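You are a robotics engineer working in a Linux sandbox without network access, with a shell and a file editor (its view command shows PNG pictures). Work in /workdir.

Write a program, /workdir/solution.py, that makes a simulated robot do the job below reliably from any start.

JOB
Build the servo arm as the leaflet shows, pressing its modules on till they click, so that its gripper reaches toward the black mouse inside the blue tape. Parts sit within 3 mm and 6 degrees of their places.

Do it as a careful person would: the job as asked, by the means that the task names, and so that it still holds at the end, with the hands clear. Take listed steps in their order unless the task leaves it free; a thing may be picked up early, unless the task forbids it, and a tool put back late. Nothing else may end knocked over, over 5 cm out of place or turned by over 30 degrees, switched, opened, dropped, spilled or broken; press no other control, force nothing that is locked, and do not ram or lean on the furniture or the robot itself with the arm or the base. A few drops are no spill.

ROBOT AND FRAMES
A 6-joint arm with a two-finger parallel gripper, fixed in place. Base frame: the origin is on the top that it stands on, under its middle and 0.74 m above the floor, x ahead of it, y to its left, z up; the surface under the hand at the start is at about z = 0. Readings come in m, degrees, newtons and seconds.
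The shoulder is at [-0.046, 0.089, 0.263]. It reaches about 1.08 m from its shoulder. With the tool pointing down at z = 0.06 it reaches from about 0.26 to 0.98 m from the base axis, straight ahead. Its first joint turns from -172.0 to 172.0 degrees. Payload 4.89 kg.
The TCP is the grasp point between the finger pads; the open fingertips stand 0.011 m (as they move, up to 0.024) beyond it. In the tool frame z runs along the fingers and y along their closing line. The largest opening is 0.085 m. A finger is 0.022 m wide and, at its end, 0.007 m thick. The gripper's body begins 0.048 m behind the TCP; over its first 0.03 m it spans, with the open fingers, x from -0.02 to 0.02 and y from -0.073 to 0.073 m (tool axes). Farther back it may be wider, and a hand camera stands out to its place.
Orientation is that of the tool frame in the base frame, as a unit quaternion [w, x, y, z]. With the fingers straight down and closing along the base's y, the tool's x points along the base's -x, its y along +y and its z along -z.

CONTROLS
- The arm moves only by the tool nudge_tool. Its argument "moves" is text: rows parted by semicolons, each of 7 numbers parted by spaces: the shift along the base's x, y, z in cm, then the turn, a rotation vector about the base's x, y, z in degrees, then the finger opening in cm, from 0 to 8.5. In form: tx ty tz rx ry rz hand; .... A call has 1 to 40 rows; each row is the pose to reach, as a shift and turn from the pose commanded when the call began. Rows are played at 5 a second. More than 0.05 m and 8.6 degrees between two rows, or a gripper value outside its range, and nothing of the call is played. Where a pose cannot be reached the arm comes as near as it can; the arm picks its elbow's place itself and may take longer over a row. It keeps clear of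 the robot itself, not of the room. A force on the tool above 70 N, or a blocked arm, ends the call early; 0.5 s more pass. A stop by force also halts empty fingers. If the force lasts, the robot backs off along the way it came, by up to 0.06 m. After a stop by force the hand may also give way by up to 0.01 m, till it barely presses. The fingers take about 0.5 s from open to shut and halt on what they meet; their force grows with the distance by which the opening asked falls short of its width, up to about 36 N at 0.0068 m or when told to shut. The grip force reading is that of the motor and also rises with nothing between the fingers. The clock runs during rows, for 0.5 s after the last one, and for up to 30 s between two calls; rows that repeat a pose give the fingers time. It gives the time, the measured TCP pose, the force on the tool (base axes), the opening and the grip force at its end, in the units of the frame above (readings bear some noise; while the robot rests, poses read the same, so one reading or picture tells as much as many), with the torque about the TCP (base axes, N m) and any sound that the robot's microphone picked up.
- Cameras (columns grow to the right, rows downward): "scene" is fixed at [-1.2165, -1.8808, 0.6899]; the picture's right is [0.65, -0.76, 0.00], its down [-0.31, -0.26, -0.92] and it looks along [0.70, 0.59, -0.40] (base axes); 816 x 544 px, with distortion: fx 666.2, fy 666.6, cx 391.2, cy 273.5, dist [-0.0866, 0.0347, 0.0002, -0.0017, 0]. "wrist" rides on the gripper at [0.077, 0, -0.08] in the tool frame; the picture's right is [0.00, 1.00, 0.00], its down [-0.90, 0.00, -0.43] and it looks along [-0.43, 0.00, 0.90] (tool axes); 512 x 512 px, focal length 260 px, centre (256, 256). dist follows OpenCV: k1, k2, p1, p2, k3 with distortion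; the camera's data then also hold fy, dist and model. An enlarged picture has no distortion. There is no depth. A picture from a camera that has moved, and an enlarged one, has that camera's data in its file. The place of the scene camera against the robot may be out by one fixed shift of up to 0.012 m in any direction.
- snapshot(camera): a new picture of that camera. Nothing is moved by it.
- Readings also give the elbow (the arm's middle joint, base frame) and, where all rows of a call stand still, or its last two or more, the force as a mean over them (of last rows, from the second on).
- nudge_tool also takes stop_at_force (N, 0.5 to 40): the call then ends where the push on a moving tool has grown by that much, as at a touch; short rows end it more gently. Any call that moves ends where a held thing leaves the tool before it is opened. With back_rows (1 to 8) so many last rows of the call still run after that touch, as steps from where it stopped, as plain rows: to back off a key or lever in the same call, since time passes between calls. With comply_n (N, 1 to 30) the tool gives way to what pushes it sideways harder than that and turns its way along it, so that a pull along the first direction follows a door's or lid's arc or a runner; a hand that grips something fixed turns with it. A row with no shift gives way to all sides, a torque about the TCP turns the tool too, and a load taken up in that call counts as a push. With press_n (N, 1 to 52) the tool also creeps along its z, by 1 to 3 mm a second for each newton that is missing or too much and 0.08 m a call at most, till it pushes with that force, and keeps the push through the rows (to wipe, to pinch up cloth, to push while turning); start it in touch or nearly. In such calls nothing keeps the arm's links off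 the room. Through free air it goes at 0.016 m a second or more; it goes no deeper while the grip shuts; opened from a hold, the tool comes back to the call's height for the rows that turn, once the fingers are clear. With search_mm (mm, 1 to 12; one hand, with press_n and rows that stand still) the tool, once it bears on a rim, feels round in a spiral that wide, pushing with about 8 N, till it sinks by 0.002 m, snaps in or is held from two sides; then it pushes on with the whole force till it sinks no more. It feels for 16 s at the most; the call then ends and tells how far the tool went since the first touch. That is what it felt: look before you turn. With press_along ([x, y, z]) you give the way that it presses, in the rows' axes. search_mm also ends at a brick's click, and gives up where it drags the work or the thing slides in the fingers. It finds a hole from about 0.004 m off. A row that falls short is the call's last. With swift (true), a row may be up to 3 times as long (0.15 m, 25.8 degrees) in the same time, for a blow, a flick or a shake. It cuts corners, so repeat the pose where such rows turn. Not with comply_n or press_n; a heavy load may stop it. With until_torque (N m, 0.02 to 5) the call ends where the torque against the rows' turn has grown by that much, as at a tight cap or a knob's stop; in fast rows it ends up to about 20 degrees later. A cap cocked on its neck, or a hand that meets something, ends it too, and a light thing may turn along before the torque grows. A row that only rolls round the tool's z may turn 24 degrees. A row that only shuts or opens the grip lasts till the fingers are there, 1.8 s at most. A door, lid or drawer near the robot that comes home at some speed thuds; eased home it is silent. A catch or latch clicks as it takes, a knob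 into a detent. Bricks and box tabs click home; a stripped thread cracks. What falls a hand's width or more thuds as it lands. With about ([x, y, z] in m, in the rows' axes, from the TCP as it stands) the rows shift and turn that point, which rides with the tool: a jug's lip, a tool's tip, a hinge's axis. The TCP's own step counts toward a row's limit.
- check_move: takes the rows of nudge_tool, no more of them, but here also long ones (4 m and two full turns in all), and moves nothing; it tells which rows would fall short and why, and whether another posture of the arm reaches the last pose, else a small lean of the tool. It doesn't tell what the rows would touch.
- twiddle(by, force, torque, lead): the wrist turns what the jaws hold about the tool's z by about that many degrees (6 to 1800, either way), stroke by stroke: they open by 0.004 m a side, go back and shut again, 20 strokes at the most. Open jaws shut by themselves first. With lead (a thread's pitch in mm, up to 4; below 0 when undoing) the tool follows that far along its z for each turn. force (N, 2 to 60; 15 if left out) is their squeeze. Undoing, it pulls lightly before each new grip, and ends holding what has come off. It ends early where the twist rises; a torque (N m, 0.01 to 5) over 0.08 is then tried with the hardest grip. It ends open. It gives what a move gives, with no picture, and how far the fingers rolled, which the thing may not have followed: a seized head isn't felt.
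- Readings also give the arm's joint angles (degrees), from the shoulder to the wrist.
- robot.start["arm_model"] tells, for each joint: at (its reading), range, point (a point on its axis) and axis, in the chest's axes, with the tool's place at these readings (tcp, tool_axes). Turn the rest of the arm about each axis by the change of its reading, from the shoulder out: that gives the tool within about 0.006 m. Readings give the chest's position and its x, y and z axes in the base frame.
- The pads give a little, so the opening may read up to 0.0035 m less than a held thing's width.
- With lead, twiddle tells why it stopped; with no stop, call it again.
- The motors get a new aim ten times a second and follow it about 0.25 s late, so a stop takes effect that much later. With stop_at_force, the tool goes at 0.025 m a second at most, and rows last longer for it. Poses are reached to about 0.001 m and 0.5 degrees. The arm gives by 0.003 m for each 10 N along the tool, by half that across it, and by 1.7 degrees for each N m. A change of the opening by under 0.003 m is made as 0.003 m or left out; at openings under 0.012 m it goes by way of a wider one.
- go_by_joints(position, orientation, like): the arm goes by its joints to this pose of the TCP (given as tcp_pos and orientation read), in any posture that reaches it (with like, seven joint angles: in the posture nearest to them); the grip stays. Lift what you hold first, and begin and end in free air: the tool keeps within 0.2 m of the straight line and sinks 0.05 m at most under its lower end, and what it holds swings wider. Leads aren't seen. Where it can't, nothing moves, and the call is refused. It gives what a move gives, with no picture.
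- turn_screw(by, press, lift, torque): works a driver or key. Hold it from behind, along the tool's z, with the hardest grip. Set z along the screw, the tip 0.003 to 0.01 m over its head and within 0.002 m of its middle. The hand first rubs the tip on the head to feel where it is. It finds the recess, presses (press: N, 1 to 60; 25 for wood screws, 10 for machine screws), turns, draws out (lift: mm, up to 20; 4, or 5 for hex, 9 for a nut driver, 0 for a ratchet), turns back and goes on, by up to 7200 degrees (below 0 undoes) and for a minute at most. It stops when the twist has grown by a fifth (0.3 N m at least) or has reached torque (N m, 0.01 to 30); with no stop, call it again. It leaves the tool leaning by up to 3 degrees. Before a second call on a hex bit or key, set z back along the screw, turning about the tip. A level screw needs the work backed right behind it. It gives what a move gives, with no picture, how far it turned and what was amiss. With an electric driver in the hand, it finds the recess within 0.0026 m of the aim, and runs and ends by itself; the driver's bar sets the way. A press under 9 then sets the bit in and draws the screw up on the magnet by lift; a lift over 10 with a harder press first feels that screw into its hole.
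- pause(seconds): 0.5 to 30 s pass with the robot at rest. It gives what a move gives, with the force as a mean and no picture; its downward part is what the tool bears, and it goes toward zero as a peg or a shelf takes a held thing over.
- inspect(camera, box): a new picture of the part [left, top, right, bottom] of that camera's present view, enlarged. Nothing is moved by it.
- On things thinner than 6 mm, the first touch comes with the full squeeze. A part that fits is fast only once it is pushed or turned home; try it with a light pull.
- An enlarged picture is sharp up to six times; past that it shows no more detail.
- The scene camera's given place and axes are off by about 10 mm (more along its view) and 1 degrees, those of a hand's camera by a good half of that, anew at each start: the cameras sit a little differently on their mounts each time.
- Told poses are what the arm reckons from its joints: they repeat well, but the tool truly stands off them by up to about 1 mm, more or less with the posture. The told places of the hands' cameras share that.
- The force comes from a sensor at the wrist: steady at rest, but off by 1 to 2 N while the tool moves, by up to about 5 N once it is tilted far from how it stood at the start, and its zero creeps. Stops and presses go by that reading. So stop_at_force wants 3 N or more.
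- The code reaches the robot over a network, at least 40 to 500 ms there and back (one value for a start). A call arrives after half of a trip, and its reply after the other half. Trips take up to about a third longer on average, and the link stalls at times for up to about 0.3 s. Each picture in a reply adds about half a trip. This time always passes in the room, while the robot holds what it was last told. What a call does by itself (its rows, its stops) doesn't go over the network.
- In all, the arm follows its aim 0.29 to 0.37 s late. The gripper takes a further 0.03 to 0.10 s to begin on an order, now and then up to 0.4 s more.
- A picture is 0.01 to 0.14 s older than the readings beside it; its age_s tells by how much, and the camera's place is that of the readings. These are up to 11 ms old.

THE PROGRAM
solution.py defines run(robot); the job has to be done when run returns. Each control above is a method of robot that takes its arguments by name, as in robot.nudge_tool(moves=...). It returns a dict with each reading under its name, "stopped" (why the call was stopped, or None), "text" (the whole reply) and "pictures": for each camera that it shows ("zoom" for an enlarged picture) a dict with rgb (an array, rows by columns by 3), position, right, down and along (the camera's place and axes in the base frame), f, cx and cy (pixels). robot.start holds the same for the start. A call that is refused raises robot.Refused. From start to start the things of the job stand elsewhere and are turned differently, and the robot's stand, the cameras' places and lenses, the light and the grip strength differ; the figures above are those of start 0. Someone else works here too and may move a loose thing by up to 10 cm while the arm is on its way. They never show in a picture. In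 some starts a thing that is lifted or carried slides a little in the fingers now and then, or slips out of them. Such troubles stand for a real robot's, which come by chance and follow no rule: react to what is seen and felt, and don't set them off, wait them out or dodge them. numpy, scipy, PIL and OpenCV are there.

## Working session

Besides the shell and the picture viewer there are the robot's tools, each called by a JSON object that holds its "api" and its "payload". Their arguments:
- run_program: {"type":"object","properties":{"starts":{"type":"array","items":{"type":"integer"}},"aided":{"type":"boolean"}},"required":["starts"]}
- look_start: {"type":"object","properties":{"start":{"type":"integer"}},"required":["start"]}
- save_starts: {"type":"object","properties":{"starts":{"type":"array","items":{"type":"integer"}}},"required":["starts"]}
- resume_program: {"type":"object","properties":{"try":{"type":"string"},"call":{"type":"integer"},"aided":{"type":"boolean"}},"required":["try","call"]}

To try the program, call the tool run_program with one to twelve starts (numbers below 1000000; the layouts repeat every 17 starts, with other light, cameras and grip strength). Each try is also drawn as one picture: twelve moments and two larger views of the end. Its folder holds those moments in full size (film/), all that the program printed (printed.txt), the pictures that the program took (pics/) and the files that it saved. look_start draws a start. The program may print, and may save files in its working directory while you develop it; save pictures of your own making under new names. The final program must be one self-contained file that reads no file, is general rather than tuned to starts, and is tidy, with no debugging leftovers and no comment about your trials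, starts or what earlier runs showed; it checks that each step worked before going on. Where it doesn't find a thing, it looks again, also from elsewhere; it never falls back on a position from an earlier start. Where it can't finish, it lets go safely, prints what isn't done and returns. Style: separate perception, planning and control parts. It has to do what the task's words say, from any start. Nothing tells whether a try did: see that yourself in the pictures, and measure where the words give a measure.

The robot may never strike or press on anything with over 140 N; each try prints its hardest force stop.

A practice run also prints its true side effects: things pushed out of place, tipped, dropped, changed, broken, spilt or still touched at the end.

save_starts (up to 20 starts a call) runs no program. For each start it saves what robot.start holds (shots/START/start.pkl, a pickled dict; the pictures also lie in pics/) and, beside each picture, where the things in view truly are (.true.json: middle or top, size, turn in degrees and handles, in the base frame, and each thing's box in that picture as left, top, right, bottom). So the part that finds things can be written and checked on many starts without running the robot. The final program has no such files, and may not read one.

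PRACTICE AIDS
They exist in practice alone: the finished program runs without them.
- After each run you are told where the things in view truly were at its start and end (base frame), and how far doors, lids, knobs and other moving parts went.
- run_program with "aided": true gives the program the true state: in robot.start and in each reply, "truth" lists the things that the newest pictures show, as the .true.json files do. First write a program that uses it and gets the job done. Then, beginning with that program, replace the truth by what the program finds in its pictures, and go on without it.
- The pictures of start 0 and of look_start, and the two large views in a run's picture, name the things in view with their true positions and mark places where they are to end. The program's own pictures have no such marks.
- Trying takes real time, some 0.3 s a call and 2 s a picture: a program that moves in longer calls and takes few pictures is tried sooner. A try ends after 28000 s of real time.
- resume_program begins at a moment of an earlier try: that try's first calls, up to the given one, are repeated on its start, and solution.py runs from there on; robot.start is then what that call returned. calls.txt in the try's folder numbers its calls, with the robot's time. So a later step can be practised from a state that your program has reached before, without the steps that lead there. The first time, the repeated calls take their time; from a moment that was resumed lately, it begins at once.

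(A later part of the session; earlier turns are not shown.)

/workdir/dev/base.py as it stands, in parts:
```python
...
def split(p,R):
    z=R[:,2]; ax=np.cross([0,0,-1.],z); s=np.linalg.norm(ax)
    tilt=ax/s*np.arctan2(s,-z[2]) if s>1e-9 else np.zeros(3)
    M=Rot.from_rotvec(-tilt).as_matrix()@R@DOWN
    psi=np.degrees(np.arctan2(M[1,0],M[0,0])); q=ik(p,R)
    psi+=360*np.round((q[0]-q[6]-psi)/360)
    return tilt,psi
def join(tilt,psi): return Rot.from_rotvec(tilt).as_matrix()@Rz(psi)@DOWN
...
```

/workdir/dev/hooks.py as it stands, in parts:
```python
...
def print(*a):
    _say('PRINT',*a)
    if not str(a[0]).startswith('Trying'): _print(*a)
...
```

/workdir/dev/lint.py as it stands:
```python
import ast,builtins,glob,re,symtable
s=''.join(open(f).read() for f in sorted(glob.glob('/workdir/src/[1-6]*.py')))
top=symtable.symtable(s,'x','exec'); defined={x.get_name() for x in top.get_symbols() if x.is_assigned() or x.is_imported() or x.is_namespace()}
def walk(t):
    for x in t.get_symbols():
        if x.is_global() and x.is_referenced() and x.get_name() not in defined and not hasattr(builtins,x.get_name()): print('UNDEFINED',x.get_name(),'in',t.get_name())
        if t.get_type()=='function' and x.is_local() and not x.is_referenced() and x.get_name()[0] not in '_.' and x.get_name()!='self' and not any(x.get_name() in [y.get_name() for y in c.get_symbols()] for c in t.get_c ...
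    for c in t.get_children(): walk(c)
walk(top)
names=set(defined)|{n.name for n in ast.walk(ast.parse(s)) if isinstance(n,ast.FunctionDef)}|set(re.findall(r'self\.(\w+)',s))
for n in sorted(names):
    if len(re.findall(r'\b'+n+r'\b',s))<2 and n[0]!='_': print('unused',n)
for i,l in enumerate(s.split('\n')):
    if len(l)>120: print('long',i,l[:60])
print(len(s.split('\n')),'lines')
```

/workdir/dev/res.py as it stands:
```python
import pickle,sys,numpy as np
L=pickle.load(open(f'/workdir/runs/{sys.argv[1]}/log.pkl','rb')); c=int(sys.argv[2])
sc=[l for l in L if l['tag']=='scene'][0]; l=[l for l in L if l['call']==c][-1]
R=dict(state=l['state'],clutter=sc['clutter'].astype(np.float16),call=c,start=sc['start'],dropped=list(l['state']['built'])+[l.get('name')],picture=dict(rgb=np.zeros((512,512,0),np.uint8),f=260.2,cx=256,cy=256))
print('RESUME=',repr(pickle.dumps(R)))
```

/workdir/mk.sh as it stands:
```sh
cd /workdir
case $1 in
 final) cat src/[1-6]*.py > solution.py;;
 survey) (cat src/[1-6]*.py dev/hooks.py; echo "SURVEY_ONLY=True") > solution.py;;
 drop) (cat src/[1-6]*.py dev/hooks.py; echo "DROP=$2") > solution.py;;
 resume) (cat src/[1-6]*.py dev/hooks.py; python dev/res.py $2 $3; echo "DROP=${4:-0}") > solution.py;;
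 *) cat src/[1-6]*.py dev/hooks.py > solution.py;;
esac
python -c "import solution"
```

```bash
cd /workdir && grep -n -E "advance|push_home|PRINT|heard|snap|click|TRUTH|SLIP" runs/037_start40/log.txt | cut -c1-220 | head -120
```

```text
4:[82 103s] advance battery
10:[98 160s] advance mouse
17:[115 186s] advance stop button
20:[126 204s] PRINT Trying again: test drop (forced regrip).
26:[142 227s] advance stop button
38:[173 274s] push_home stop button
41:[178 286s]       {'press_n': 15} h -0.6 [0.06 0.21] F [-3.8  3.  15.3] Tz 0.01 w 0.0 ['heard: snap']
42:[180 289s] advance controller
48:[195 314s] advance controller
51:[206 333s] PRINT Trying again: test drop (forced regrip).
57:[222 355s] advance controller
62:[237 386s] push_home controller
66:[243 400s]       {'press_n': 22} h -2.0 [-0.01  0.32] F [-7.3  6.2 22.2] Tz 0.01 w 0.0 ['heard: snap']
67:[248 407s] advance base servo
70:[259 423s] PRINT Trying again: test drop (forced regrip).
76:[275 448s] advance base servo
81:[290 478s] push_home base servo
85:[296 490s]       {'press_n': 22} h -0.8 [ 0.13 -0.04] F [-7.3  4.3 21.7] Tz -0.03 w 0.0 ['heard: snap']
86:[301 497s] advance turntable
92:[316 521s] advance turntable
95:[327 537s] PRINT Trying again: test drop (forced regrip).
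101:[343 559s] advance turntable
107:[359 586s] push_home turntable
111:[365 599s]       {'press_n': 22} h -0.8 [-0.09 -0.09] F [-7.1  4.9 21.4] Tz 0.02 w 0.0 ['heard: snap']
112:[369 605s] advance shoulder servo
118:[384 626s] advance shoulder servo
121:[395 641s] PRINT Trying again: test drop (forced regrip).
127:[411 666s] advance shoulder servo
132:[426 697s] push_home shoulder servo
135:[431 706s]       {'press_n': 15} h -0.6 [0.21 0.11] F [-4.   3.3 14.4] Tz 0.0 w 0.0 ['heard: snap']
136:[435 712s] advance upper arm link
144:[461 752s] PRINT Trying again: test drop (forced regrip).
150:[477 776s] advance upper arm link
155:[492 806s] push_home upper arm link
159:[498 817s]       {'press_n': 22} h -0.7 [ 0.91 -0.39] F [-2.7  1.8 21.3] Tz -0.01 w 0.0 ['heard: snap']
161:[503 824s] advance elbow servo
164:[514 842s] PRINT Trying again: test drop (forced regrip).
171:[542 883s] advance elbow servo
176:[557 920s] push_home elbow servo
180:[563 931s]       {'press_n': 22} h -0.7 [ 0.91 -0.89] F [-2.5  2.  21.5] Tz 0.02 w 0.0 ['heard: snap']
182:[568 938s] advance forearm
186:[579 952s] PRINT Trying again: test drop (forced regrip).
192:[595 978s] advance forearm
198:[616 1024s] push_home forearm
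203:[623 1037s]       {'press_n': 28} h -0.6 [ 1.21 -0.49] F [-4.   2.8 28.1] Tz 0.02 w 0.0 ['heard: snap']
205:[628 1044s] advance counterweight
208:[639 1064s] PRINT Trying again: test drop (forced regrip).
215:[667 1106s] advance counterweight
220:[689 1145s] push_home counterweight
224:[695 1156s]       {'press_n': 22} h -0.6 [ 0.63 -1.14] F [-2.   1.7 21.7] Tz 0.01 w 0.0 ['heard: snap']
226:[700 1163s] advance wrist servo
229:[714 1181s] PRINT Trying again: test drop (forced regrip).
235:[730 1206s] advance wrist servo
240:[749 1243s] push_home wrist servo
244:[755 1254s]       {'press_n': 22} h -2.7 [0.08 1.01] F [-5.1  4.6 20.3] Tz 0.01 w 0.0 ['heard: snap']
245:[760 1261s] advance gripper
248:[774 1277s] PRINT Trying again: test drop (forced regrip).
254:[790 1300s] advance gripper
259:[808 1338s] push_home gripper
263:[814 1349s]       {'press_n': 22} h -3.7 [-0.42  0.61] F [-8.2  7.4 22. ] Tz -0.07 w 0.0 ['heard: snap']
264:[817 1353s] advance camera
267:[828 1372s] PRINT Trying again: test drop (forced regrip).
274:[856 1412s] advance camera
279:[872 1446s] push_home camera
283:[878 1456s]       {'press_n': 22} h -2.7 [-0.63  0.77] F [-7.8  6.8 23.6] Tz 0.0 w 0.0 ['heard: snap']
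288:[897 1486s] PRINT The servo arm is built.
```

```bash
cd /workdir && sh mk.sh final && python dev/lint.py | grep -v "unused local"; md5sum solution.py; cp solution.py dev/final_038.py; grep -n -E "open\(|truth|pickle|print\(" solution.py; sed -n 1,40p solution.py; ls dev
```

```text
unused run
2592 lines
b527c7e99b0398c0be88c218eb18158f  solution.py
2565:                print(f'Trying again: {trouble}.')
2578:                print(f'While withdrawing: {trouble}.')
2588:        print(f'Stopped: {trouble}.')
2591:    print('Not built in: ' + ', '.join(left) if left else 'The servo arm is built.')
"""Builds the servo arm kit on its base board, in the order of its leaflet.

Lengths are in mm and angles in degrees; poses are 4 x 4 matrices in the robot's base frame.
The file has five parts: geometry, the kit's description, perception, planning and control.
"""
import collections
import functools
import itertools
import re
from dataclasses import dataclass, field, replace

import cv2
import numpy as np
from scipy import fft, ndimage
from scipy.spatial import ConvexHull, KDTree
from scipy.spatial.transform import Rotation


# ======================================================================================
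# Geometry
# ======================================================================================

def score(option):
    """The number that leads a tuple, to sort options by."""
    return option[0]


def turn(vector):
    """Rotation matrix of a rotation vector."""
    return cv2.Rodrigues(np.radians(np.asarray(vector, float)))[0]


def turn_of(matrix):
    """Rotation vector of a rotation matrix, or of a pose."""
    return Rotation.from_matrix(matrix[:3, :3]).as_rotvec(degrees=True)


def pose(place=(0, 0, 0), rotation=None, yaw=0.0):
    result = np.eye(4)
    result[:3, :3] = turn((0, 0, yaw)) if rotation is None else rotation
aided.py
base.py
collect.py
colours.py
dry.py
e0.txt
e1.py
e1.txt
ed.py
evalstudy.py
final_027.py
final_038.py
fit0.py
force.py
held.py
hooks.py
lib.py
lint.py
mkset.py
models0.py
mont.py
mont2.py
mouse.py
o.png
res.py
scenes.pkl
src_018
src_021
src_026
src_027
stop_at.py
stress.py
stress2.py
stress_a.txt
stress_b.txt
studies.pkl
t1.py
t10.py
t11.py
t12.py
t13.py
t14.py
t15.py
t16.py
t17.py
t18.py
t19.py
t2.py
t20.py
t21.py
t22.py
t23.py
t24.py
t25.py
t26.py
t27.py
t28.py
t29.py
t2b.py
t3.py
t4.py
t5.py
t6.py
t7.py
t8.py
t9.py
```

{"api": "run_program", "payload": {"starts": [5000,5001,5002,5003,5004,5005,5006,5007,5008]}}

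```text
start 5000: the program ran to its end; ended at 876 s after 501 calls; force stops 1, the hardest at 70 N; side effects: none; picture: runs/038_start5000/film.png
truly, at the start (base frame, m): arm battery middle [0.288, -0.382, 0.013], turned -113.0 degrees; black mouse middle [0.663, -0.21, 0.016], turned -55.0 degrees; servo controller middle [0.374, -0.022, 0.012], turned 142.0 degrees; red stop button middle [0.554, -0.119, 0.013], turned -94.0 degrees; base servo middle [0.942, -0.436, 0.024], turned -115.0 degrees; turntable middle [0.7, -0.742, 0.012], turned 93.0 degrees; shoulder servo middle [0.8, -0.545, 0.024], turned 101.0 degrees; upper arm link middle [0.742, -0.59, 0.039], turned 149.0 degrees; blue elbow servo middle [0.696, -0.526, 0.024], turned 74.0 degrees; forearm tube middle [0.919, -0.573, 0.013], turned 32.0 degrees; counterweight middle [0.527, -0.546, 0.008], turned 154.0 degrees; wrist servo middle [0.459, -0.149, 0.033], turned -79.0 degrees; small gripper middle [0.348, -0.431, 0.06], turned 91.0 degrees; white camera middle [0.494, 0.003, 0.013], turned 40.0 degrees; wooden gripper stand middle [0.332, -0.17, 0.047], turned -45.0 degrees; arm base board middle [0.583, -0.343, 0.019], turned -45.0 degrees
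truly, at the end (base frame, m): arm battery middle [0.546, -0.373, 0.029], turned -45.0 degrees; black mouse middle [0.548, -0.257, 0.03], turned -45.0 degrees; servo controller middle [0.605, -0.432, 0.029], turned -45.0 degrees; red stop button middle [0.489, -0.317, 0.03], turned -137.0 degrees; base servo middle [0.654, -0.364, 0.04], turned -45.0 degrees; turntable middle [0.661, -0.371, 0.066], turned 135.0 degrees; shoulder servo middle [0.666, -0.377, 0.091], turned -45.0 degrees; upper arm link middle [0.661, -0.371, 0.144], turned 135.0 degrees; blue elbow servo middle [0.666, -0.376, 0.197], turned -45.0 degrees; forearm tube middle [0.633, -0.343, 0.223], turned -45.0 degrees; counterweight middle [0.682, -0.392, 0.234], turned -45.0 degrees; wrist servo middle [0.564, -0.276, 0.215], turned -45.0 degrees; small gripper middle [0.547, -0.258, 0.162], turned 135.0 degrees; white camera middle [0.565, -0.276, 0.251], turned -45.0 degrees; arm base board middle [0.583, -0.343, 0.019], turned -45.0 degrees
The servo arm is built.

start 5001: the program ran to its end; ended at 1075 s after 607 calls; force stops 0; side effects: none; picture: runs/038_start5001/film.png
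truly, at the start (base frame, m): arm battery middle [0.445, 0.2, 0.013], turned 4.0 degrees; black mouse middle [0.459, 0.431, 0.016], turned 178.0 degrees; servo controller middle [0.302, 0.113, 0.012], turned -155.0 degrees; red stop button middle [0.47, 0.054, 0.013], turned -8.0 degrees; base servo middle [0.921, 0.335, 0.024], turned 83.0 degrees; turntable middle [0.977, 0.183, 0.012], turned 120.0 degrees; shoulder servo middle [0.889, 0.096, 0.024], turned -17.0 degrees; upper arm link middle [0.816, 0.437, 0.039], turned 147.0 degrees; blue elbow servo middle [0.972, 0.465, 0.024], turned -63.0 degrees; forearm tube middle [0.661, 0.419, 0.013], turned -20.0 degrees; counterweight middle [0.853, 0.271, 0.008], turned -64.0 degrees; wrist servo middle [0.415, 0.282, 0.033], turned -165.0 degrees; small gripper middle [0.346, 0.401, 0.06], turned -113.0 degrees; white camera middle [0.53, 0.131, 0.013], turned -166.0 degrees; wooden gripper stand middle [0.355, 0.215, 0.047], turned 0.0 degrees; arm base board middle [0.655, 0.27, 0.019], turned 0.0 degrees
truly, at the end (base frame, m): arm battery middle [0.651, 0.222, 0.029], turned 0.0 degrees; black mouse middle [0.57, 0.305, 0.03], turned 0.0 degrees; servo controller middle [0.733, 0.222, 0.029], turned 0.0 degrees; red stop button middle [0.57, 0.222, 0.03], turned 0.0 degrees; base servo middle [0.72, 0.305, 0.04], turned 0.0 degrees; turntable middle [0.73, 0.305, 0.066], turned -180.0 degrees; shoulder servo middle [0.738, 0.305, 0.091], turned 0.0 degrees; upper arm link middle [0.73, 0.305, 0.144], turned 180.0 degrees; blue elbow servo middle [0.737, 0.305, 0.197], turned 0.0 degrees; forearm tube middle [0.691, 0.305, 0.223], turned 0.0 degrees; counterweight middle [0.76, 0.305, 0.234], turned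 0.0 degrees; wrist servo middle [0.595, 0.304, 0.215], turned 0.0 degrees; small gripper middle [0.57, 0.305, 0.162], turned 180.0 degrees; white camera middle [0.595, 0.305, 0.251], turned 0.0 degrees; arm base board middle [0.655, 0.27, 0.019], turned 0.0 degrees; arm leaflet middle [0.668, 0.586, 0.133], turned 0.0 degrees
Trying again: the part slipped out of the fingers.
The servo arm is built.

start 5002: the program ran to its end; ended at 812 s after 498 calls; force stops 0; side effects: none; picture: runs/038_start5002/film.png
truly, at the start (base frame, m): arm battery middle [0.437, -0.127, 0.013], turned -79.0 degrees; black mouse middle [0.526, -0.043, 0.016], turned 47.0 degrees; servo controller middle [0.271, -0.177, 0.012], turned 167.0 degrees; red stop button middle [0.488, -0.362, 0.013], turned 14.0 degrees; base servo middle [0.802, -0.302, 0.024], turned -95.0 degrees; turntable middle [0.73, -0.477, 0.012], turned 19.0 degrees; shoulder servo middle [0.671, -0.536, 0.024], turned 86.0 degrees; upper arm link middle [0.827, -0.528, 0.039], turned -98.0 degrees; blue elbow servo middle [0.941, -0.268, 0.024], turned -115.0 degrees; forearm tube middle [0.976, -0.519, 0.013], turned -152.0 degrees; counterweight middle [0.523, -0.44, 0.008], turned 157.0 degrees; wrist servo middle [0.649, -0.13, 0.033], turned -58.0 degrees; small gripper middle [0.531, 0.12, 0.06], turned 169.0 degrees; white camera middle [0.695, -0.195, 0.013], turned 101.0 degrees; wooden gripper stand middle [0.332, -0.099, 0.047], turned -45.0 degrees; arm base board middle [0.583, -0.272, 0.019], turned -45.0 degrees
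truly, at the end (base frame, m): arm battery middle [0.546, -0.303, 0.029], turned -45.0 degrees; black mouse middle [0.548, -0.187, 0.03], turned -46.0 degrees; servo controller middle [0.605, -0.361, 0.029], turned -45.0 degrees; red stop button middle [0.489, -0.246, 0.03], turned -47.0 degrees; base servo middle [0.654, -0.294, 0.04], turned -45.0 degrees; turntable middle [0.661, -0.301, 0.066], turned -44.0 degrees; shoulder servo middle [0.666, -0.306, 0.091], turned -45.0 degrees; upper arm link middle [0.661, -0.301, 0.144], turned -45.0 degrees; blue elbow servo middle [0.666, -0.306, 0.197], turned -45.0 degrees; forearm tube middle [0.633, -0.273, 0.223], turned -45.0 degrees; counterweight middle [0.682, -0.321, 0.234], turned -45.0 degrees; wrist servo middle [0.564, -0.206, 0.215], turned -45.0 degrees; small gripper middle [0.548, -0.188, 0.162], turned 135.0 degrees; white camera middle [0.565, -0.205, 0.251], turned -45.0 degrees; arm base board middle [0.583, -0.272, 0.019], turned -45.0 degrees
The servo arm is built.

start 5003: the program ran to its end; ended at 1206 s after 697 calls; force stops 0; side effects: none; picture: runs/038_start5003/film.png
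truly, at the start (base frame, m): arm battery middle [0.351, 0.317, 0.013], turned 138.0 degrees; black mouse middle [0.56, 0.429, 0.016], turned -2.0 degrees; servo controller middle [0.456, 0.371, 0.012], turned -103.0 degrees; red stop button middle [0.367, 0.398, 0.013], turned -102.0 degrees; base servo middle [0.861, 0.395, 0.024], turned 48.0 degrees; turntable middle [0.685, 0.107, 0.012], turned 67.0 degrees; shoulder servo middle [0.842, 0.162, 0.024], turned 7.0 degrees; upper arm link middle [1.022, 0.118, 0.039], turned -159.0 degrees; blue elbow servo middle [0.939, 0.06, 0.024], turned -101.0 degrees; forearm tube middle [0.733, 0.435, 0.013], turned -14.0 degrees; counterweight middle [0.983, 0.32, 0.008], turned 32.0 degrees; wrist servo middle [0.6, 0.109, 0.033], turned -68.0 degrees; small gripper middle [0.262, 0.219, 0.06], turned -134.0 degrees; white camera middle [0.43, 0.269, 0.013], turned -66.0 degrees; arm base board middle [0.655, 0.27, 0.019], turned 0.0 degrees; wooden gripper stand middle [0.355, 0.215, 0.047], turned 0.0 degrees
truly, at the end (base frame, m): arm battery middle [0.651, 0.222, 0.029], turned 0.0 degrees; black mouse middle [0.571, 0.305, 0.03], turned 0.0 degrees; servo controller middle [0.733, 0.222, 0.029], turned 0.0 degrees; red stop button middle [0.57, 0.222, 0.03], turned -90.0 degrees; base servo middle [0.72, 0.305, 0.04], turned 0.0 degrees; turntable middle [0.73, 0.305, 0.066], turned 0.0 degrees; shoulder servo middle [0.738, 0.305, 0.091], turned 0.0 degrees; upper arm link middle [0.73, 0.305, 0.144], turned 180.0 degrees; blue elbow servo middle [0.737, 0.305, 0.197], turned 0.0 degrees; forearm tube middle [0.691, 0.305, 0.223], turned 0.0 degrees; counterweight middle [0.76, 0.305, 0.234], turned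 0.0 degrees; wrist servo middle [0.595, 0.304, 0.215], turned 0.0 degrees; small gripper middle [0.57, 0.305, 0.162], turned -180.0 degrees; white camera middle [0.595, 0.305, 0.251], turned 0.0 degrees; arm base board middle [0.655, 0.27, 0.019], turned 0.0 degrees
Trying again: the fingers did not close on the controller.
Trying again: the part slipped out of the fingers.
Trying again: the part slipped out of the fingers.
Trying again: the part slipped out of the fingers.
The servo arm is built.

start 5004: the program ran to its end; ended at 841 s after 481 calls; force stops 0; side effects: none; picture: runs/038_start5004/film.png
truly, at the start (base frame, m): arm battery middle [0.381, -0.338, 0.013], turned -105.0 degrees; black mouse middle [0.543, -0.425, 0.016], turned -167.0 degrees; servo controller middle [0.312, -0.11, 0.012], turned 140.0 degrees; red stop button middle [0.647, -0.057, 0.013], turned -117.0 degrees; base servo middle [0.866, -0.428, 0.024], turned -135.0 degrees; turntable middle [0.867, -0.536, 0.012], turned -59.0 degrees; shoulder servo middle [0.862, -0.641, 0.024], turned -26.0 degrees; upper arm link middle [0.647, -0.579, 0.039], turned -76.0 degrees; blue elbow servo middle [0.978, -0.333, 0.024], turned -172.0 degrees; forearm tube middle [0.734, -0.147, 0.013], turned -53.0 degrees; counterweight middle [0.664, -0.468, 0.008], turned -176.0 degrees; wrist servo middle [0.541, 0.038, 0.033], turned -76.0 degrees; small gripper middle [0.556, -0.095, 0.06], turned -41.0 degrees; white camera middle [0.473, -0.161, 0.013], turned -171.0 degrees
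truly, at the end (base frame, m): arm battery middle [0.616, -0.303, 0.029], turned -45.0 degrees; black mouse middle [0.619, -0.187, 0.03], turned -44.0 degrees; servo controller middle [0.675, -0.361, 0.029], turned -45.0 degrees; red stop button middle [0.56, -0.246, 0.03], turned -134.0 degrees; base servo middle [0.725, -0.293, 0.04], turned -45.0 degrees; turntable middle [0.732, -0.3, 0.066], turned -45.0 degrees; shoulder servo middle [0.737, -0.306, 0.091], turned -45.0 degrees; upper arm link middle [0.732, -0.3, 0.144], turned -45.0 degrees; blue elbow servo middle [0.737, -0.305, 0.197], turned -45.0 degrees; forearm tube middle [0.704, -0.272, 0.223], turned -45.0 degrees; counterweight middle [0.753, -0.321, 0.234], turned -46.0 degrees; wrist servo middle [0.635, -0.205, 0.215], turned -45.0 degrees; small gripper middle [0.619, -0.187, 0.162], turned -45.0 degrees; white camera middle [0.636, -0.204, 0.251], turned -45.0 degrees; arm base board middle [0.654, -0.272, 0.019], turned -45.0 degrees
The servo arm is built.

start 5005: the program ran to its end; ended at 1105 s after 543 calls; force stops 0; side effects: none; picture: runs/038_start5005/film.png
truly, at the start (base frame, m): arm battery middle [0.489, -0.156, 0.013], turned 115.0 degrees; black mouse middle [0.626, -0.173, 0.016], turned -21.0 degrees; servo controller middle [0.434, -0.094, 0.012], turned -150.0 degrees; red stop button middle [0.537, -0.057, 0.013], turned 13.0 degrees; base servo middle [0.795, -0.557, 0.024], turned 155.0 degrees; turntable middle [0.581, -0.584, 0.012], turned 2.0 degrees; shoulder servo middle [0.959, -0.428, 0.024], turned 71.0 degrees; upper arm link middle [0.875, -0.421, 0.039], turned -140.0 degrees; blue elbow servo middle [0.911, -0.601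, 0.024], turned 67.0 degrees; forearm tube middle [0.777, -0.34, 0.013], turned -31.0 degrees; counterweight middle [0.729, -0.746, 0.008], turned -131.0 degrees; wrist servo middle [0.388, -0.014, 0.033], turned -112.0 degrees; small gripper middle [0.294, -0.301, 0.06], turned -112.0 degrees; white camera middle [0.525, -0.499, 0.013], turned -16.0 degrees; green terminal block middle [0.32, 0.041, 0.011], turned -45.0 degrees; green terminal block middle [0.299, 0.097, 0.011], turned -45.0 degrees
truly, at the end (base frame, m): arm battery middle [0.545, -0.374, 0.029], turned -45.0 degrees; black mouse middle [0.549, -0.261, 0.03], turned -45.0 degrees; servo controller middle [0.604, -0.434, 0.029], turned -45.0 degrees; red stop button middle [0.49, -0.318, 0.03], turned -47.0 degrees; base servo middle [0.654, -0.366, 0.04], turned -45.0 degrees; turntable middle [0.661, -0.373, 0.066], turned -45.0 degrees; shoulder servo middle [0.666, -0.379, 0.091], turned -45.0 degrees; upper arm link middle [0.661, -0.373, 0.144], turned 135.0 degrees; blue elbow servo middle [0.666, -0.378, 0.197], turned -45.0 degrees; forearm tube middle [0.633, -0.345, 0.223], turned -45.0 degrees; counterweight middle [0.682, -0.394, 0.234], turned -45.0 degrees; wrist servo middle [0.565, -0.278, 0.215], turned -45.0 degrees; small gripper middle [0.548, -0.26, 0.162], turned -45.0 degrees; white camera middle [0.565, -0.277, 0.251], turned -45.0 degrees; arm base board middle [0.583, -0.344, 0.019], turned -45.0 degrees
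Trying again: the fingers did not close on the stop button.
The servo arm is built.

start 5006: the program ran to its end; ended at 904 s after 500 calls; force stops 0; side effects: none; picture: runs/038_start5006/film.png
truly, at the start (base frame, m): arm battery middle [0.225, 0.259, 0.013], turned -160.0 degrees; black mouse middle [0.305, 0.387, 0.016], turned 79.0 degrees; servo controller middle [0.427, 0.057, 0.012], turned 163.0 degrees; red stop button middle [0.49, 0.399, 0.013], turned -53.0 degrees; base servo middle [0.856, 0.021, 0.024], turned 149.0 degrees; turntable middle [0.849, 0.341, 0.012], turned -121.0 degrees; shoulder servo middle [0.795, 0.182, 0.024], turned 127.0 degrees; upper arm link middle [0.597, 0.081, 0.039], turned 61.0 degrees; blue elbow servo middle [1.016, 0.311, 0.024], turned 7.0 degrees; forearm tube middle [0.671, 0.431, 0.013], turned 0.0 degrees; counterweight middle [0.823, 0.091, 0.008], turned -120.0 degrees; wrist servo middle [0.295, 0.11, 0.033], turned 67.0 degrees; small gripper middle [0.418, 0.178, 0.06], turned 87.0 degrees; white camera middle [0.613, 0.141, 0.013], turned -105.0 degrees; green terminal block middle [0.147, 0.355, 0.011], turned 0.0 degrees; wooden gripper stand middle [0.305, 0.215, 0.047], turned 0.0 degrees
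truly, at the end (base frame, m): arm battery middle [0.6, 0.222, 0.029], turned 0.0 degrees; black mouse middle [0.52, 0.304, 0.03], turned 0.0 degrees; servo controller middle [0.683, 0.222, 0.029], turned 0.0 degrees; red stop button middle [0.52, 0.222, 0.03], turned -89.0 degrees; base servo middle [0.67, 0.305, 0.04], turned 0.0 degrees; turntable middle [0.68, 0.305, 0.066], turned 180.0 degrees; shoulder servo middle [0.687, 0.304, 0.091], turned -1.0 degrees; upper arm link middle [0.68, 0.305, 0.144], turned 0.0 degrees; blue elbow servo middle [0.687, 0.305, 0.197], turned 0.0 degrees; forearm tube middle [0.64, 0.305, 0.223], turned 0.0 degrees; counterweight middle [0.709, 0.304, 0.234], turned 0.0 degrees; wrist servo middle [0.544, 0.304, 0.215], turned 0.0 degrees; small gripper middle [0.52, 0.305, 0.162], turned -180.0 degrees; white camera middle [0.544, 0.305, 0.251], turned 0.0 degrees; arm base board middle [0.605, 0.27, 0.019], turned 0.0 degrees
The servo arm is built.

start 5007: the program ran to its end; ended at 912 s after 512 calls; force stops 0; side effects: none; picture: runs/038_start5007/film.png
truly, at the start (base frame, m): arm battery middle [0.49, -0.046, 0.013], turned -57.0 degrees; black mouse middle [0.601, -0.16, 0.016], turned -48.0 degrees; servo controller middle [0.407, -0.131, 0.012], turned -117.0 degrees; red stop button middle [0.481, 0.034, 0.013], turned -75.0 degrees; base servo middle [0.619, -0.605, 0.024], turned -173.0 degrees; turntable middle [0.703, -0.572, 0.012], turned 95.0 degrees; shoulder servo middle [0.761, -0.666, 0.024], turned -67.0 degrees; upper arm link middle [0.854, -0.571, 0.039], turned 158.0 degrees; blue elbow servo middle [0.845, -0.418, 0.024], turned 53.0 degrees; forearm tube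 middle [0.776, -0.293, 0.013], turned -50.0 degrees; counterweight middle [0.685, -0.212, 0.008], turned -25.0 degrees; wrist servo middle [0.381, 0.011, 0.033], turned 143.0 degrees; white camera middle [0.488, -0.135, 0.013], turned 141.0 degrees; arm leaflet middle [0.802, -0.125, 0.133], turned -45.0 degrees; board leaflet middle [0.342, 0.335, 0.133], turned -45.0 degrees; wooden gripper stand middle [0.332, -0.17, 0.047], turned -45.0 degrees
truly, at the end (base frame, m): arm battery middle [0.545, -0.373, 0.029], turned -45.0 degrees; black mouse middle [0.546, -0.258, 0.03], turned -45.0 degrees; servo controller middle [0.604, -0.431, 0.029], turned -45.0 degrees; red stop button middle [0.488, -0.317, 0.03], turned -133.0 degrees; base servo middle [0.653, -0.363, 0.04], turned -45.0 degrees; turntable middle [0.66, -0.37, 0.066], turned 136.0 degrees; shoulder servo middle [0.666, -0.375, 0.091], turned -44.0 degrees; upper arm link middle [0.66, -0.37, 0.144], turned 136.0 degrees; blue elbow servo middle [0.665, -0.375, 0.197], turned -45.0 degrees; forearm tube middle [0.632, -0.342, 0.223], turned -45.0 degrees; counterweight middle [0.681, -0.39, 0.234], turned -44.0 degrees; wrist servo middle [0.563, -0.275, 0.215], turned -45.0 degrees; small gripper middle [0.547, -0.257, 0.162], turned 136.0 degrees; white camera middle [0.564, -0.274, 0.251], turned -45.0 degrees; arm base board middle [0.582, -0.342, 0.019], turned -44.0 degrees
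The servo arm is built.

start 5008: the program ran to its end; ended at 763 s after 457 calls; force stops 0; side effects: none; picture: runs/038_start5008/film.png
truly, at the start (base frame, m): arm battery middle [0.293, 0.442, 0.013], turned 94.0 degrees; black mouse middle [0.363, 0.345, 0.016], turned -89.0 degrees; servo controller middle [0.183, 0.346, 0.012], turned 103.0 degrees; red stop button middle [0.453, -0.016, 0.013], turned -76.0 degrees; base servo middle [0.528, 0.09, 0.024], turned -122.0 degrees; turntable middle [0.632, 0.032, 0.012], turned -180.0 degrees; shoulder servo middle [0.664, -0.042, 0.024], turned -32.0 degrees; upper arm link middle [0.895, 0.273, 0.039], turned -144.0 degrees; blue elbow servo middle [0.83, 0.18, 0.024], turned 173.0 degrees; forearm tube middle [0.664, 0.379, 0.013], turned 1.0 degrees; counterweight middle [0.851, 0.338, 0.008], turned -25.0 degrees; small gripper middle [0.361, -0.047, 0.06], turned -2.0 degrees; white camera middle [0.287, 0.364, 0.013], turned 10.0 degrees; arm leaflet middle [0.563, 0.532, 0.133], turned 2.0 degrees; arm base board middle [0.555, 0.22, 0.019], turned 0.0 degrees; wooden gripper stand middle [0.255, 0.165, 0.047], turned 0.0 degrees
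truly, at the end (base frame, m): arm battery middle [0.55, 0.172, 0.029], turned 0.0 degrees; black mouse middle [0.47, 0.255, 0.03], turned 0.0 degrees; servo controller middle [0.633, 0.172, 0.029], turned 0.0 degrees; red stop button middle [0.47, 0.172, 0.03], turned -91.0 degrees; base servo middle [0.62, 0.255, 0.04], turned 0.0 degrees; turntable middle [0.63, 0.255, 0.066], turned 180.0 degrees; shoulder servo middle [0.637, 0.255, 0.091], turned 0.0 degrees; upper arm link middle [0.63, 0.255, 0.144], turned 180.0 degrees; blue elbow servo middle [0.637, 0.255, 0.197], turned 1.0 degrees; forearm tube middle [0.59, 0.255, 0.223], turned 0.0 degrees; counterweight middle [0.659, 0.255, 0.234], turned 0.0 degrees; wrist servo middle [0.494, 0.254, 0.215], turned 0.0 degrees; small gripper middle [0.47, 0.255, 0.162], turned 0.0 degrees; white camera middle [0.494, 0.255, 0.251], turned 0.0 degrees; arm base board middle [0.555, 0.22, 0.019], turned 0.0 degrees; arm leaflet middle [0.563, 0.532, 0.133], turned 2.0 degrees
The servo arm is built.
```

```bash
cd /workdir && ls runs/038_start5000 runs/038_start5000/film; ls runs/038_start5000/pics | wc -l; cat runs/038_start5000/printed.txt; grep -v -E "^[0-9]+ [0-9.]+ s (nudge_tool|inspect|check_move|snapshot)$" runs/038_start5000/calls.txt | head
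```

```text
runs/038_start5000:
calls.txt
film
film.png
pics
printed.txt
solution.py

runs/038_start5000/film:
00_0s.png
01_24s.png
02_61s.png
03_99s.png
04_163s.png
05_210s.png
06_298s.png
07_369s.png
08_458s.png
09_566s.png
10_777s.png
11_876s.png
218
The servo arm is built.
```

View /workdir/runs/038_start5000/film.png

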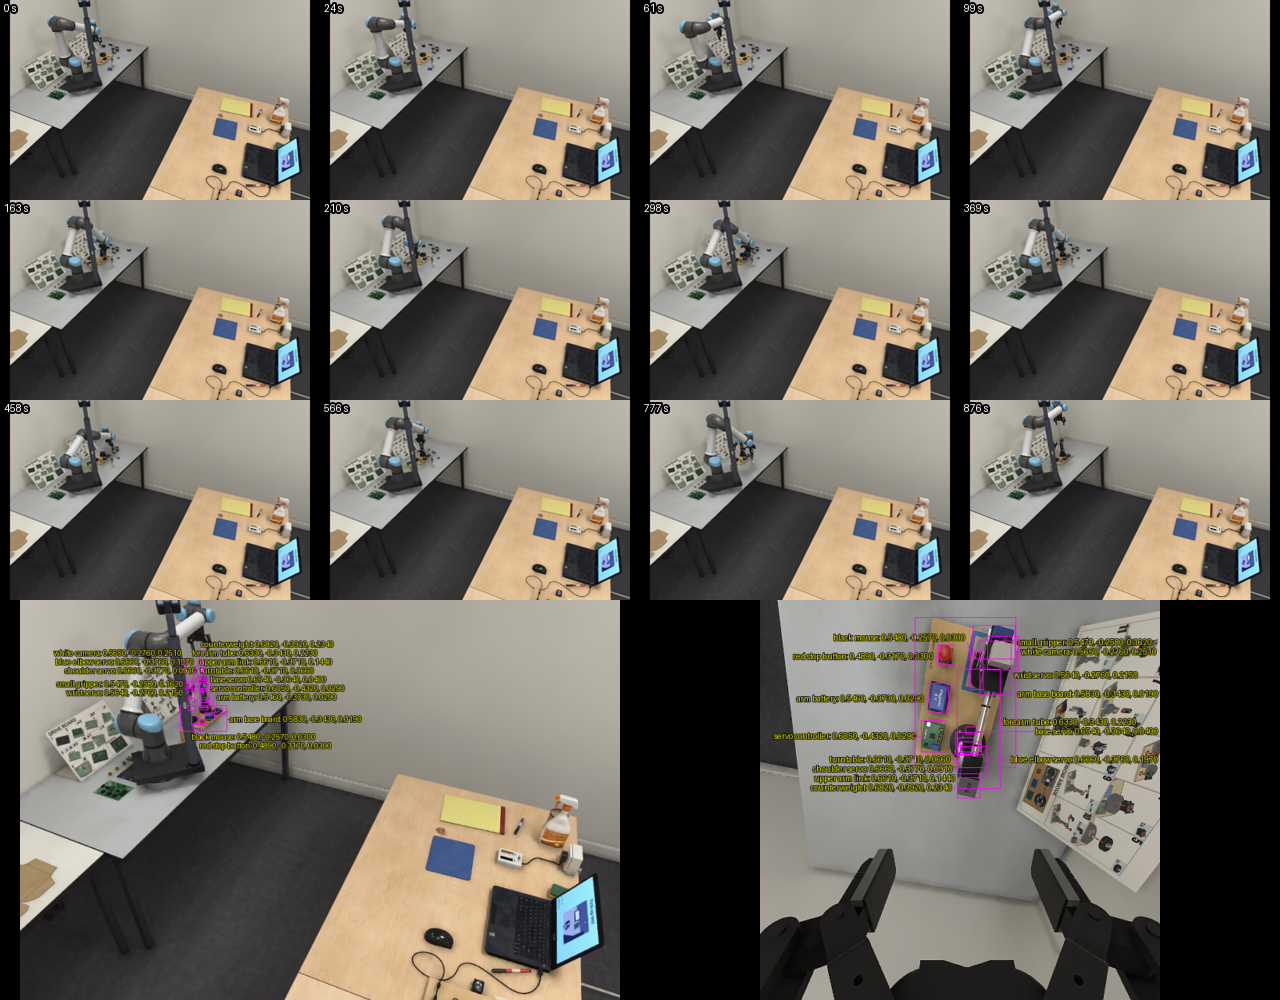

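```bash
cd /workdir && sh mk.sh && awk '{t=$2; printf "%s %s %.1f %s\n",$1,$2,t-p,$4; p=t}' runs/038_start5000/calls.txt | awk '$3>9' | head -40
```

```text
83 144.9 30.2 check_move
```

{"api": "run_program", "payload": {"starts": [5000], "aided": true}}

```text
start 5000: the program ran to its end; ended at 840 s after 478 calls; force stops 0; side effects: none; picture: runs/039_start5000/film.png
truly, at the start (base frame, m): arm battery middle [0.288, -0.382, 0.013], turned -113.0 degrees; black mouse middle [0.663, -0.21, 0.016], turned -55.0 degrees; servo controller middle [0.374, -0.022, 0.012], turned 142.0 degrees; red stop button middle [0.554, -0.119, 0.013], turned -94.0 degrees; base servo middle [0.942, -0.436, 0.024], turned -115.0 degrees; turntable middle [0.7, -0.742, 0.012], turned 93.0 degrees; shoulder servo middle [0.8, -0.545, 0.024], turned 101.0 degrees; upper arm link middle [0.742, -0.59, 0.039], turned 149.0 degrees; blue elbow servo middle [0.696, -0.526, 0.024], turned 74.0 degrees; forearm tube middle [0.919, -0.573, 0.013], turned 32.0 degrees; counterweight middle [0.527, -0.546, 0.008], turned 154.0 degrees; wrist servo middle [0.459, -0.149, 0.033], turned -79.0 degrees; small gripper middle [0.348, -0.431, 0.06], turned 91.0 degrees; white camera middle [0.494, 0.003, 0.013], turned 40.0 degrees; wooden gripper stand middle [0.332, -0.17, 0.047], turned -45.0 degrees; arm base board middle [0.583, -0.343, 0.019], turned -45.0 degrees
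truly, at the end (base frame, m): arm battery middle [0.546, -0.373, 0.029], turned -45.0 degrees; black mouse middle [0.548, -0.258, 0.03], turned -45.0 degrees; servo controller middle [0.605, -0.432, 0.029], turned -45.0 degrees; red stop button middle [0.49, -0.317, 0.03], turned -137.0 degrees; base servo middle [0.654, -0.364, 0.04], turned -45.0 degrees; turntable middle [0.661, -0.371, 0.066], turned 135.0 degrees; shoulder servo middle [0.667, -0.377, 0.091], turned -45.0 degrees; upper arm link middle [0.661, -0.371, 0.144], turned 135.0 degrees; blue elbow servo middle [0.666, -0.376, 0.197], turned -45.0 degrees; forearm tube middle [0.633, -0.343, 0.223], turned -45.0 degrees; counterweight middle [0.682, -0.392, 0.234], turned -45.0 degrees; wrist servo middle [0.565, -0.276, 0.215], turned -45.0 degrees; small gripper middle [0.548, -0.258, 0.162], turned 135.0 degrees; white camera middle [0.565, -0.275, 0.251], turned -45.0 degrees; arm base board middle [0.584, -0.343, 0.019], turned -45.0 degrees
The servo arm is built.
drops 0 slips 0 other retries 0
```

```bash
cd /workdir && python - <<'E'
import re
for r in ('038_start5000','039_start5000'):
    L=[l.split() for l in open(f'runs/{r}/calls.txt') if l[0].isdigit()]
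    s=''.join({'nudge_tool':'n','inspect':'I','check_move':'c','snapshot':'S'}[l[3]] for l in L)
    print(r)
    for i in range(0,len(s),100): print(i+int(L[0][0]),s[i:i+100])
E
grep -n -E "advance|put_down|remedy" runs/039_start5000/log.txt | cut -c1-160; ls runs/038_start5000/pics | head -8; cat runs/038_start5000/pics/$(ls runs/038_start5000/pics | grep json | sed -n 60p)
```

```text
038_start5000
1 ncnScnIcnIcnIcnIcnIcnIcnSIcnSIcnSIcnSIcnSIcnSIcnSIcnSIcnSIcnSIcnSIcnSIcnSIcnSIcnSIcnInnnIncnInnnnnIc
101 nIcnIcnIcnIcnInnnIncnInnnnIcnInnnIncnInnnnnnnnnnnnncnInnnIncnInnnnnnnnnnnnnnncnInnnIncnInnnIcnInnnIn
201 cnInnnnnnnnnnnnnncnInnnIncnInnnIcnInnnIncnInnnnnnnnnnnnnnncnInnnIncnInnnIcnInnnIncnInnnnnnnnnnnnnncn
301 InnnIncnInnnIcnInnnIncnInnnnnnnnnnnnnncnInnnIncnInnnnnnnnnnnncnInnnIncnInnnnnnnnnnnnncnInnnIncnInnnn
401 nnnnnnnnncnInnnIncnIcnInnnnnnnnnnnnncnInnnIncnIcnInnnnnnnnnnnnncnInnnIncnInnnnnnnnnnnnncnIcnIcnIcnIc
501 n
039_start5000
1 ncnScnIcnIcnIcnIcnIcnIcnSIcnSIcnSIcnSIcnSIcnSIcnSIcnSIcnSIcnSIcnSIcnSIcnSIcnSIcnSIcnInnnIncnInnnnnIc
101 nInnnIncnInnnnIcnInnnIncnInnnnnnnnnnncnInnnIncnInnnnnnnnnnnnnncnInnnIncnInnnIcnInnnIncnInnnnnnnncnIn
201 nnIncnInnnIcnInnnIncnInnnnnnnnnnnnnnncnInnnIncnInnnIcnInnnIncnInnnnnnnnnnnnnncnInnnIncnInnnIcnInnnIn
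301 cnInnnnnnnnnnnncnInnnIncnInnnnnnnnnnnnncnInnnIncnInnnnnnnnnnnnnncnInnnIncnInnnnnnnnnnnnncnInnnIncnIc
401 nInnnnnnnnnnnnncnInnnIncnIcnInnnnnnnnnnnncnInnnIncnInnnnnnnnnnnncnIcnIcnIcnIcn
4:[82 115s] advance battery
11:[99 175s] advance mouse
17:[115 200s] advance stop button
28:[137 242s] advance controller
37:[162 287s] advance base servo
38:[162 287s]    plan_remedy base servo w 53 lean 15/15 tip 0 room 9.0 from [ 943. -435.   23.] tilt 0 up [0. 0. 1.] to [ 824. -386.   23.] tilt 0 up [0. 0. 1.]
40:[170 301s] put_down
43:[177 311s] advance base servo
52:[196 347s] advance turntable
53:[196 347s]    plan_remedy turntable w 56 lean 15/15 tip 0 room 9.0 from [ 701. -742.   10.] tilt 0 up [0. 0. 1.] to [ 626. -640.   11.] tilt 0 up [0. 0. 1.] 
55:[204 361s] put_down
58:[211 372s] advance turntable
67:[237 417s] advance shoulder servo
68:[237 417s]    plan_remedy shoulder servo w 42 lean 15/15 tip 0 room 7.2 from [ 801. -544.   23.] tilt 0 up [-0. -0.  1.] to [ 796. -470.   24.] tilt 0 up [0.
70:[245 430s] put_down
73:[252 440s] advance shoulder servo
81:[277 485s] advance upper arm link
82:[277 485s]    plan_remedy forearm w 12 lean 23/23 tip 0 room 9.0 from [ 920. -573.   12.] tilt 0 up [-0. -0.  1.] to [ 824. -414.   12.] tilt 0 up [0. 0. 1.]
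84:[285 498s] put_down
93:[315 549s] advance elbow servo
100:[339 594s] advance forearm
108:[364 641s] advance counterweight
115:[388 688s] advance wrist servo
123:[415 732s] advance gripper
130:[441 774s] advance camera
000_scene.json
000_scene.png
000_wrist.json
000_wrist.png
005_wrist.json
005_wrist.png
009_zoom.json
009_zoom.png
{"position": [0.8725, -0.3858, 0.1591], "right": [-0.0051, -1.0, -0.0053], "down": [-0.9836, 0.0041, 0.1802], "along": [-0.1801, 0.0061, -0.9836], "f": 843.2, "cx": 246.3, "cy": 51.8, "age_s": 0.047}
```

```bash
cd /workdir && cat > solution.py <<'E'
def run(robot):
    print(robot.start.get('text','')[:900])
E
awk '{t=$2; printf "%s:%.1f%s ",$1,t-p,substr($4,1,1); p=t} NR%25==0{print ""}' runs/038_start5000/calls.txt | sed -n 5,20p
```

```text
101:4.9n 102:0.2i 103:0.5c 104:4.0n 105:0.2i 106:0.3c 107:2.4n 108:0.2i 109:0.3c 110:2.9n 111:0.2i 112:2.6c 113:4.3n 114:0.1i 115:2.0n 116:2.4n 117:1.9n 118:0.1i 119:1.8n 120:0.3c 121:2.8n 122:0.2i 123:2.5n 124:2.1n 125:1.7n 
126:1.8n 127:0.2i 128:1.0c 129:5.1n 130:0.1i 131:2.0n 132:2.7n 133:1.8n 134:0.2i 135:1.8n 136:0.3c 137:3.0n 138:0.2i 139:2.5n 140:2.2n 141:2.3n 142:2.2n 143:2.3n 144:2.3n 145:1.8n 146:1.8n 147:1.9n 148:1.9n 149:1.4n 150:1.7n 
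151:1.8n 152:0.3c 153:3.9n 154:0.2i 155:2.1n 156:2.7n 157:1.0n 158:0.1i 159:1.9n 160:0.4c 161:7.1n 162:0.2i 163:1.9n 164:2.3n 165:2.3n 166:1.9n 167:1.8n 168:1.9n 169:1.8n 170:1.5n 171:1.4n 172:1.5n 173:1.4n 174:1.5n 175:1.5n 
176:2.0n 177:1.9n 178:0.7c 179:4.2n 180:0.2i 181:2.0n 182:2.4n 183:1.9n 184:0.1i 185:1.9n 186:0.2c 187:2.2n 188:0.2i 189:4.1n 190:1.7n 191:1.8n 192:0.2i 193:0.6c 194:4.7n 195:0.2i 196:2.0n 197:2.5n 198:1.8n 199:0.2i 200:1.8n 
201:0.2c 202:3.0n 203:0.2i 204:2.6n 205:2.2n 206:1.8n 207:1.9n 208:1.8n 209:1.9n 210:1.4n 211:1.5n 212:1.4n 213:1.5n 214:1.4n 215:1.5n 216:2.1n 217:1.8n 218:1.6c 219:6.7n 220:0.2i 221:1.8n 222:2.5n 223:1.8n 224:0.2i 225:1.8n 
226:0.2c 227:2.2n 228:0.2i 229:4.2n 230:1.7n 231:1.9n 232:0.1i 233:0.9c 234:8.4n 235:0.2i 236:1.9n 237:2.6n 238:1.9n 239:0.1i 240:1.8n 241:0.2c 242:3.3n 243:0.2i 244:2.1n 245:2.3n 246:3.2n 247:1.8n 248:1.9n 249:1.8n 250:1.9n 
251:1.4n 252:1.5n 253:1.4n 254:1.5n 255:1.4n 256:1.5n 257:2.1n 258:1.8n 259:1.1c 260:3.3n 261:0.2i 262:2.2n 263:2.4n 264:1.9n 265:0.2i 266:1.8n 267:0.2c 268:2.1n 269:0.2i 270:4.2n 271:1.6n 272:1.9n 273:0.2i 274:0.9c 275:2.6n 
276:0.2i 277:2.3n 278:2.4n 279:1.9n 280:0.1i 281:1.9n 282:0.3c 283:5.4n 284:0.2i 285:2.6n 286:3.6n 287:1.9n 288:1.8n 289:1.9n 290:1.4n 291:1.5n 292:1.4n 293:1.5n 294:1.4n 295:1.5n 296:2.0n 297:1.9n 298:1.4n 299:1.9c 300:3.2n 
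301:0.2i 302:1.9n 303:2.6n 304:1.9n 305:0.2i 306:1.7n 307:0.3c 308:3.0n 309:0.2i 310:4.2n 311:1.6n 312:1.9n 313:0.2i 314:0.7c 315:3.3n 316:0.1i 317:2.0n 318:2.7n 319:1.8n 320:0.2i 321:1.8n 322:0.2c 323:3.2n 324:0.2i 325:2.7n 
326:3.6n 327:1.9n 328:1.8n 329:1.9n 330:1.4n 331:1.5n 332:1.4n 333:1.5n 334:1.4n 335:1.5n 336:2.1n 337:1.8n 338:1.4n 339:0.6c 340:5.3n 341:0.2i 342:2.2n 343:2.5n 344:1.8n 345:0.2i 346:1.8n 347:0.2c 348:5.5n 349:0.2i 350:2.7n 
351:3.4n 352:1.9n 353:1.8n 354:1.5n 355:1.4n 356:1.5n 357:1.4n 358:1.5n 359:1.4n 360:2.1n 361:1.8n 362:0.5c 363:5.9n 364:0.2i 365:1.9n 366:2.4n 367:2.1n 368:0.1i 369:1.8n 370:0.2c 371:6.1n 372:0.1i 373:2.6n 374:3.4n 375:1.9n 
376:1.8n 377:1.9n 378:1.4n 379:1.5n 380:1.4n 381:1.5n 382:1.4n 383:1.5n 384:2.0n 385:1.9n 386:0.5c 387:6.6n 388:0.2i 389:1.9n 390:2.7n 391:1.9n 392:0.1i 393:1.8n 394:0.2c 395:6.9n 396:0.2i 397:2.6n 398:3.4n 399:1.9n 400:1.9n 
401:1.4n 402:1.4n 403:1.5n 404:1.4n 405:1.5n 406:1.5n 407:2.5n 408:1.8n 409:1.5n 410:0.3c 411:3.9n 412:0.2i 413:2.1n 414:2.5n 415:1.8n 416:0.2i 417:1.8n 418:0.2c 419:3.7n 420:0.1i 421:0.4c 422:1.9n 423:0.1i 424:2.7n 425:3.7n 
426:1.8n 427:1.9n 428:1.8n 429:1.5n 430:1.4n 431:1.5n 432:1.4n 433:1.5n 434:1.4n 435:2.1n 436:1.9n 437:0.3c 438:3.5n 439:0.1i 440:2.0n 441:2.5n 442:1.9n 443:0.1i 444:1.9n 445:0.2c 446:4.3n 447:0.1i 448:0.5c 449:2.1n 450:0.2i 
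451:2.2n 452:2.3n 453:3.4n 454:1.8n 455:1.9n 456:1.4n 457:1.5n 458:1.4n 459:1.5n 460:1.4n 461:1.5n 462:1.6n 463:1.9n 464:0.2c 465:4.7n 466:0.1i 467:2.0n 468:2.4n 469:2.1n 470:0.2i 471:1.8n 472:0.2c 473:5.1n 474:0.1i 475:2.4n 
476:2.2n 477:2.7n 478:1.9n 479:1.8n 480:1.5n 481:1.4n 482:1.5n 483:1.4n 484:1.5n 485:1.4n 486:2.1n 487:1.9n 488:0.2c 489:4.5n 490:0.2i 491:0.3c 492:2.7n 493:0.1i 494:0.8c 495:6.4n 496:0.2i 497:0.3c 498:2.3n 499:0.1i 500:1.1c 
```

{"api": "resume_program", "payload": {"try": "038_start5000", "call": 217, "aided": true}}

```text
start 5000: the program ran to its end; ended at 375 s after 0 calls; force stops 1, the hardest at 70 N; side effects: none; picture: runs/040_start5000/film.png
truly, at the start (base frame, m): arm battery middle [0.288, -0.382, 0.013], turned -113.0 degrees; black mouse middle [0.663, -0.21, 0.016], turned -55.0 degrees; servo controller middle [0.374, -0.022, 0.012], turned 142.0 degrees; red stop button middle [0.554, -0.119, 0.013], turned -94.0 degrees; base servo middle [0.942, -0.436, 0.024], turned -115.0 degrees; turntable middle [0.7, -0.742, 0.012], turned 93.0 degrees; shoulder servo middle [0.8, -0.545, 0.024], turned 101.0 degrees; upper arm link middle [0.742, -0.59, 0.039], turned 149.0 degrees; blue elbow servo middle [0.696, -0.526, 0.024], turned 74.0 degrees; forearm tube middle [0.919, -0.573, 0.013], turned 32.0 degrees; counterweight middle [0.527, -0.546, 0.008], turned 154.0 degrees; wrist servo middle [0.459, -0.149, 0.033], turned -79.0 degrees; small gripper middle [0.348, -0.431, 0.06], turned 91.0 degrees; white camera middle [0.494, 0.003, 0.013], turned 40.0 degrees; wooden gripper stand middle [0.332, -0.17, 0.047], turned -45.0 degrees; arm base board middle [0.583, -0.343, 0.019], turned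 -45.0 degrees
truly, at the end (base frame, m): arm battery middle [0.546, -0.373, 0.029], turned -45.0 degrees; black mouse middle [0.547, -0.257, 0.03], turned -45.0 degrees; servo controller middle [0.604, -0.432, 0.029], turned -45.0 degrees; red stop button middle [0.489, -0.317, 0.03], turned -137.0 degrees; base servo middle [0.654, -0.364, 0.04], turned -45.0 degrees; turntable middle [0.7, -0.742, 0.012], turned 93.0 degrees; shoulder servo middle [0.8, -0.545, 0.024], turned 101.0 degrees; upper arm link middle [0.742, -0.59, 0.039], turned 149.0 degrees; blue elbow servo middle [0.696, -0.526, 0.024], turned 74.0 degrees; forearm tube middle [0.919, -0.573, 0.013], turned 32.0 degrees; counterweight middle [0.527, -0.546, 0.008], turned 154.0 degrees; wrist servo middle [0.459, -0.149, 0.033], turned -79.0 degrees; small gripper middle [0.348, -0.431, 0.06], turned 91.0 degrees; arm base board middle [0.583, -0.343, 0.019], turned -45.0 degrees; arm leaflet middle [0.812, -0.138, 0.133], turned -44.0 degrees; wooden gripper stand middle [0.332, -0.17, 0.047], turned -45.0 degrees
time_s: 374.8
tcp_pos: [0.6547, -0.364, 0.1226]
orientation: [0.001, 0.384, 0.923, -0.001]
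ft_force: [-0.4, 0.1, 0.0]
mean force: [-0.33, 0.38, 0.01]
ft_torque: [-0.01, -0.06, -0.01]
width: 0.0289
grip_force: 0.0
joint angles: [-42.5, 38.8, 0.0, 87.1, 126.0, 90.1, 2.7]
elbow: [0.261, -0.1749, 0.594]
joints allow a turn about the tool's z of: [170.0, -170.0]
chest position: [0.0002, 0.0, 0.2629]
chest axes: [[1.0, 0.0, 0.0], [0.0, 1.0, 0.0], [0.0, 0.0, 1.0]]
stops so far: 1, the hardest at 70 N
```

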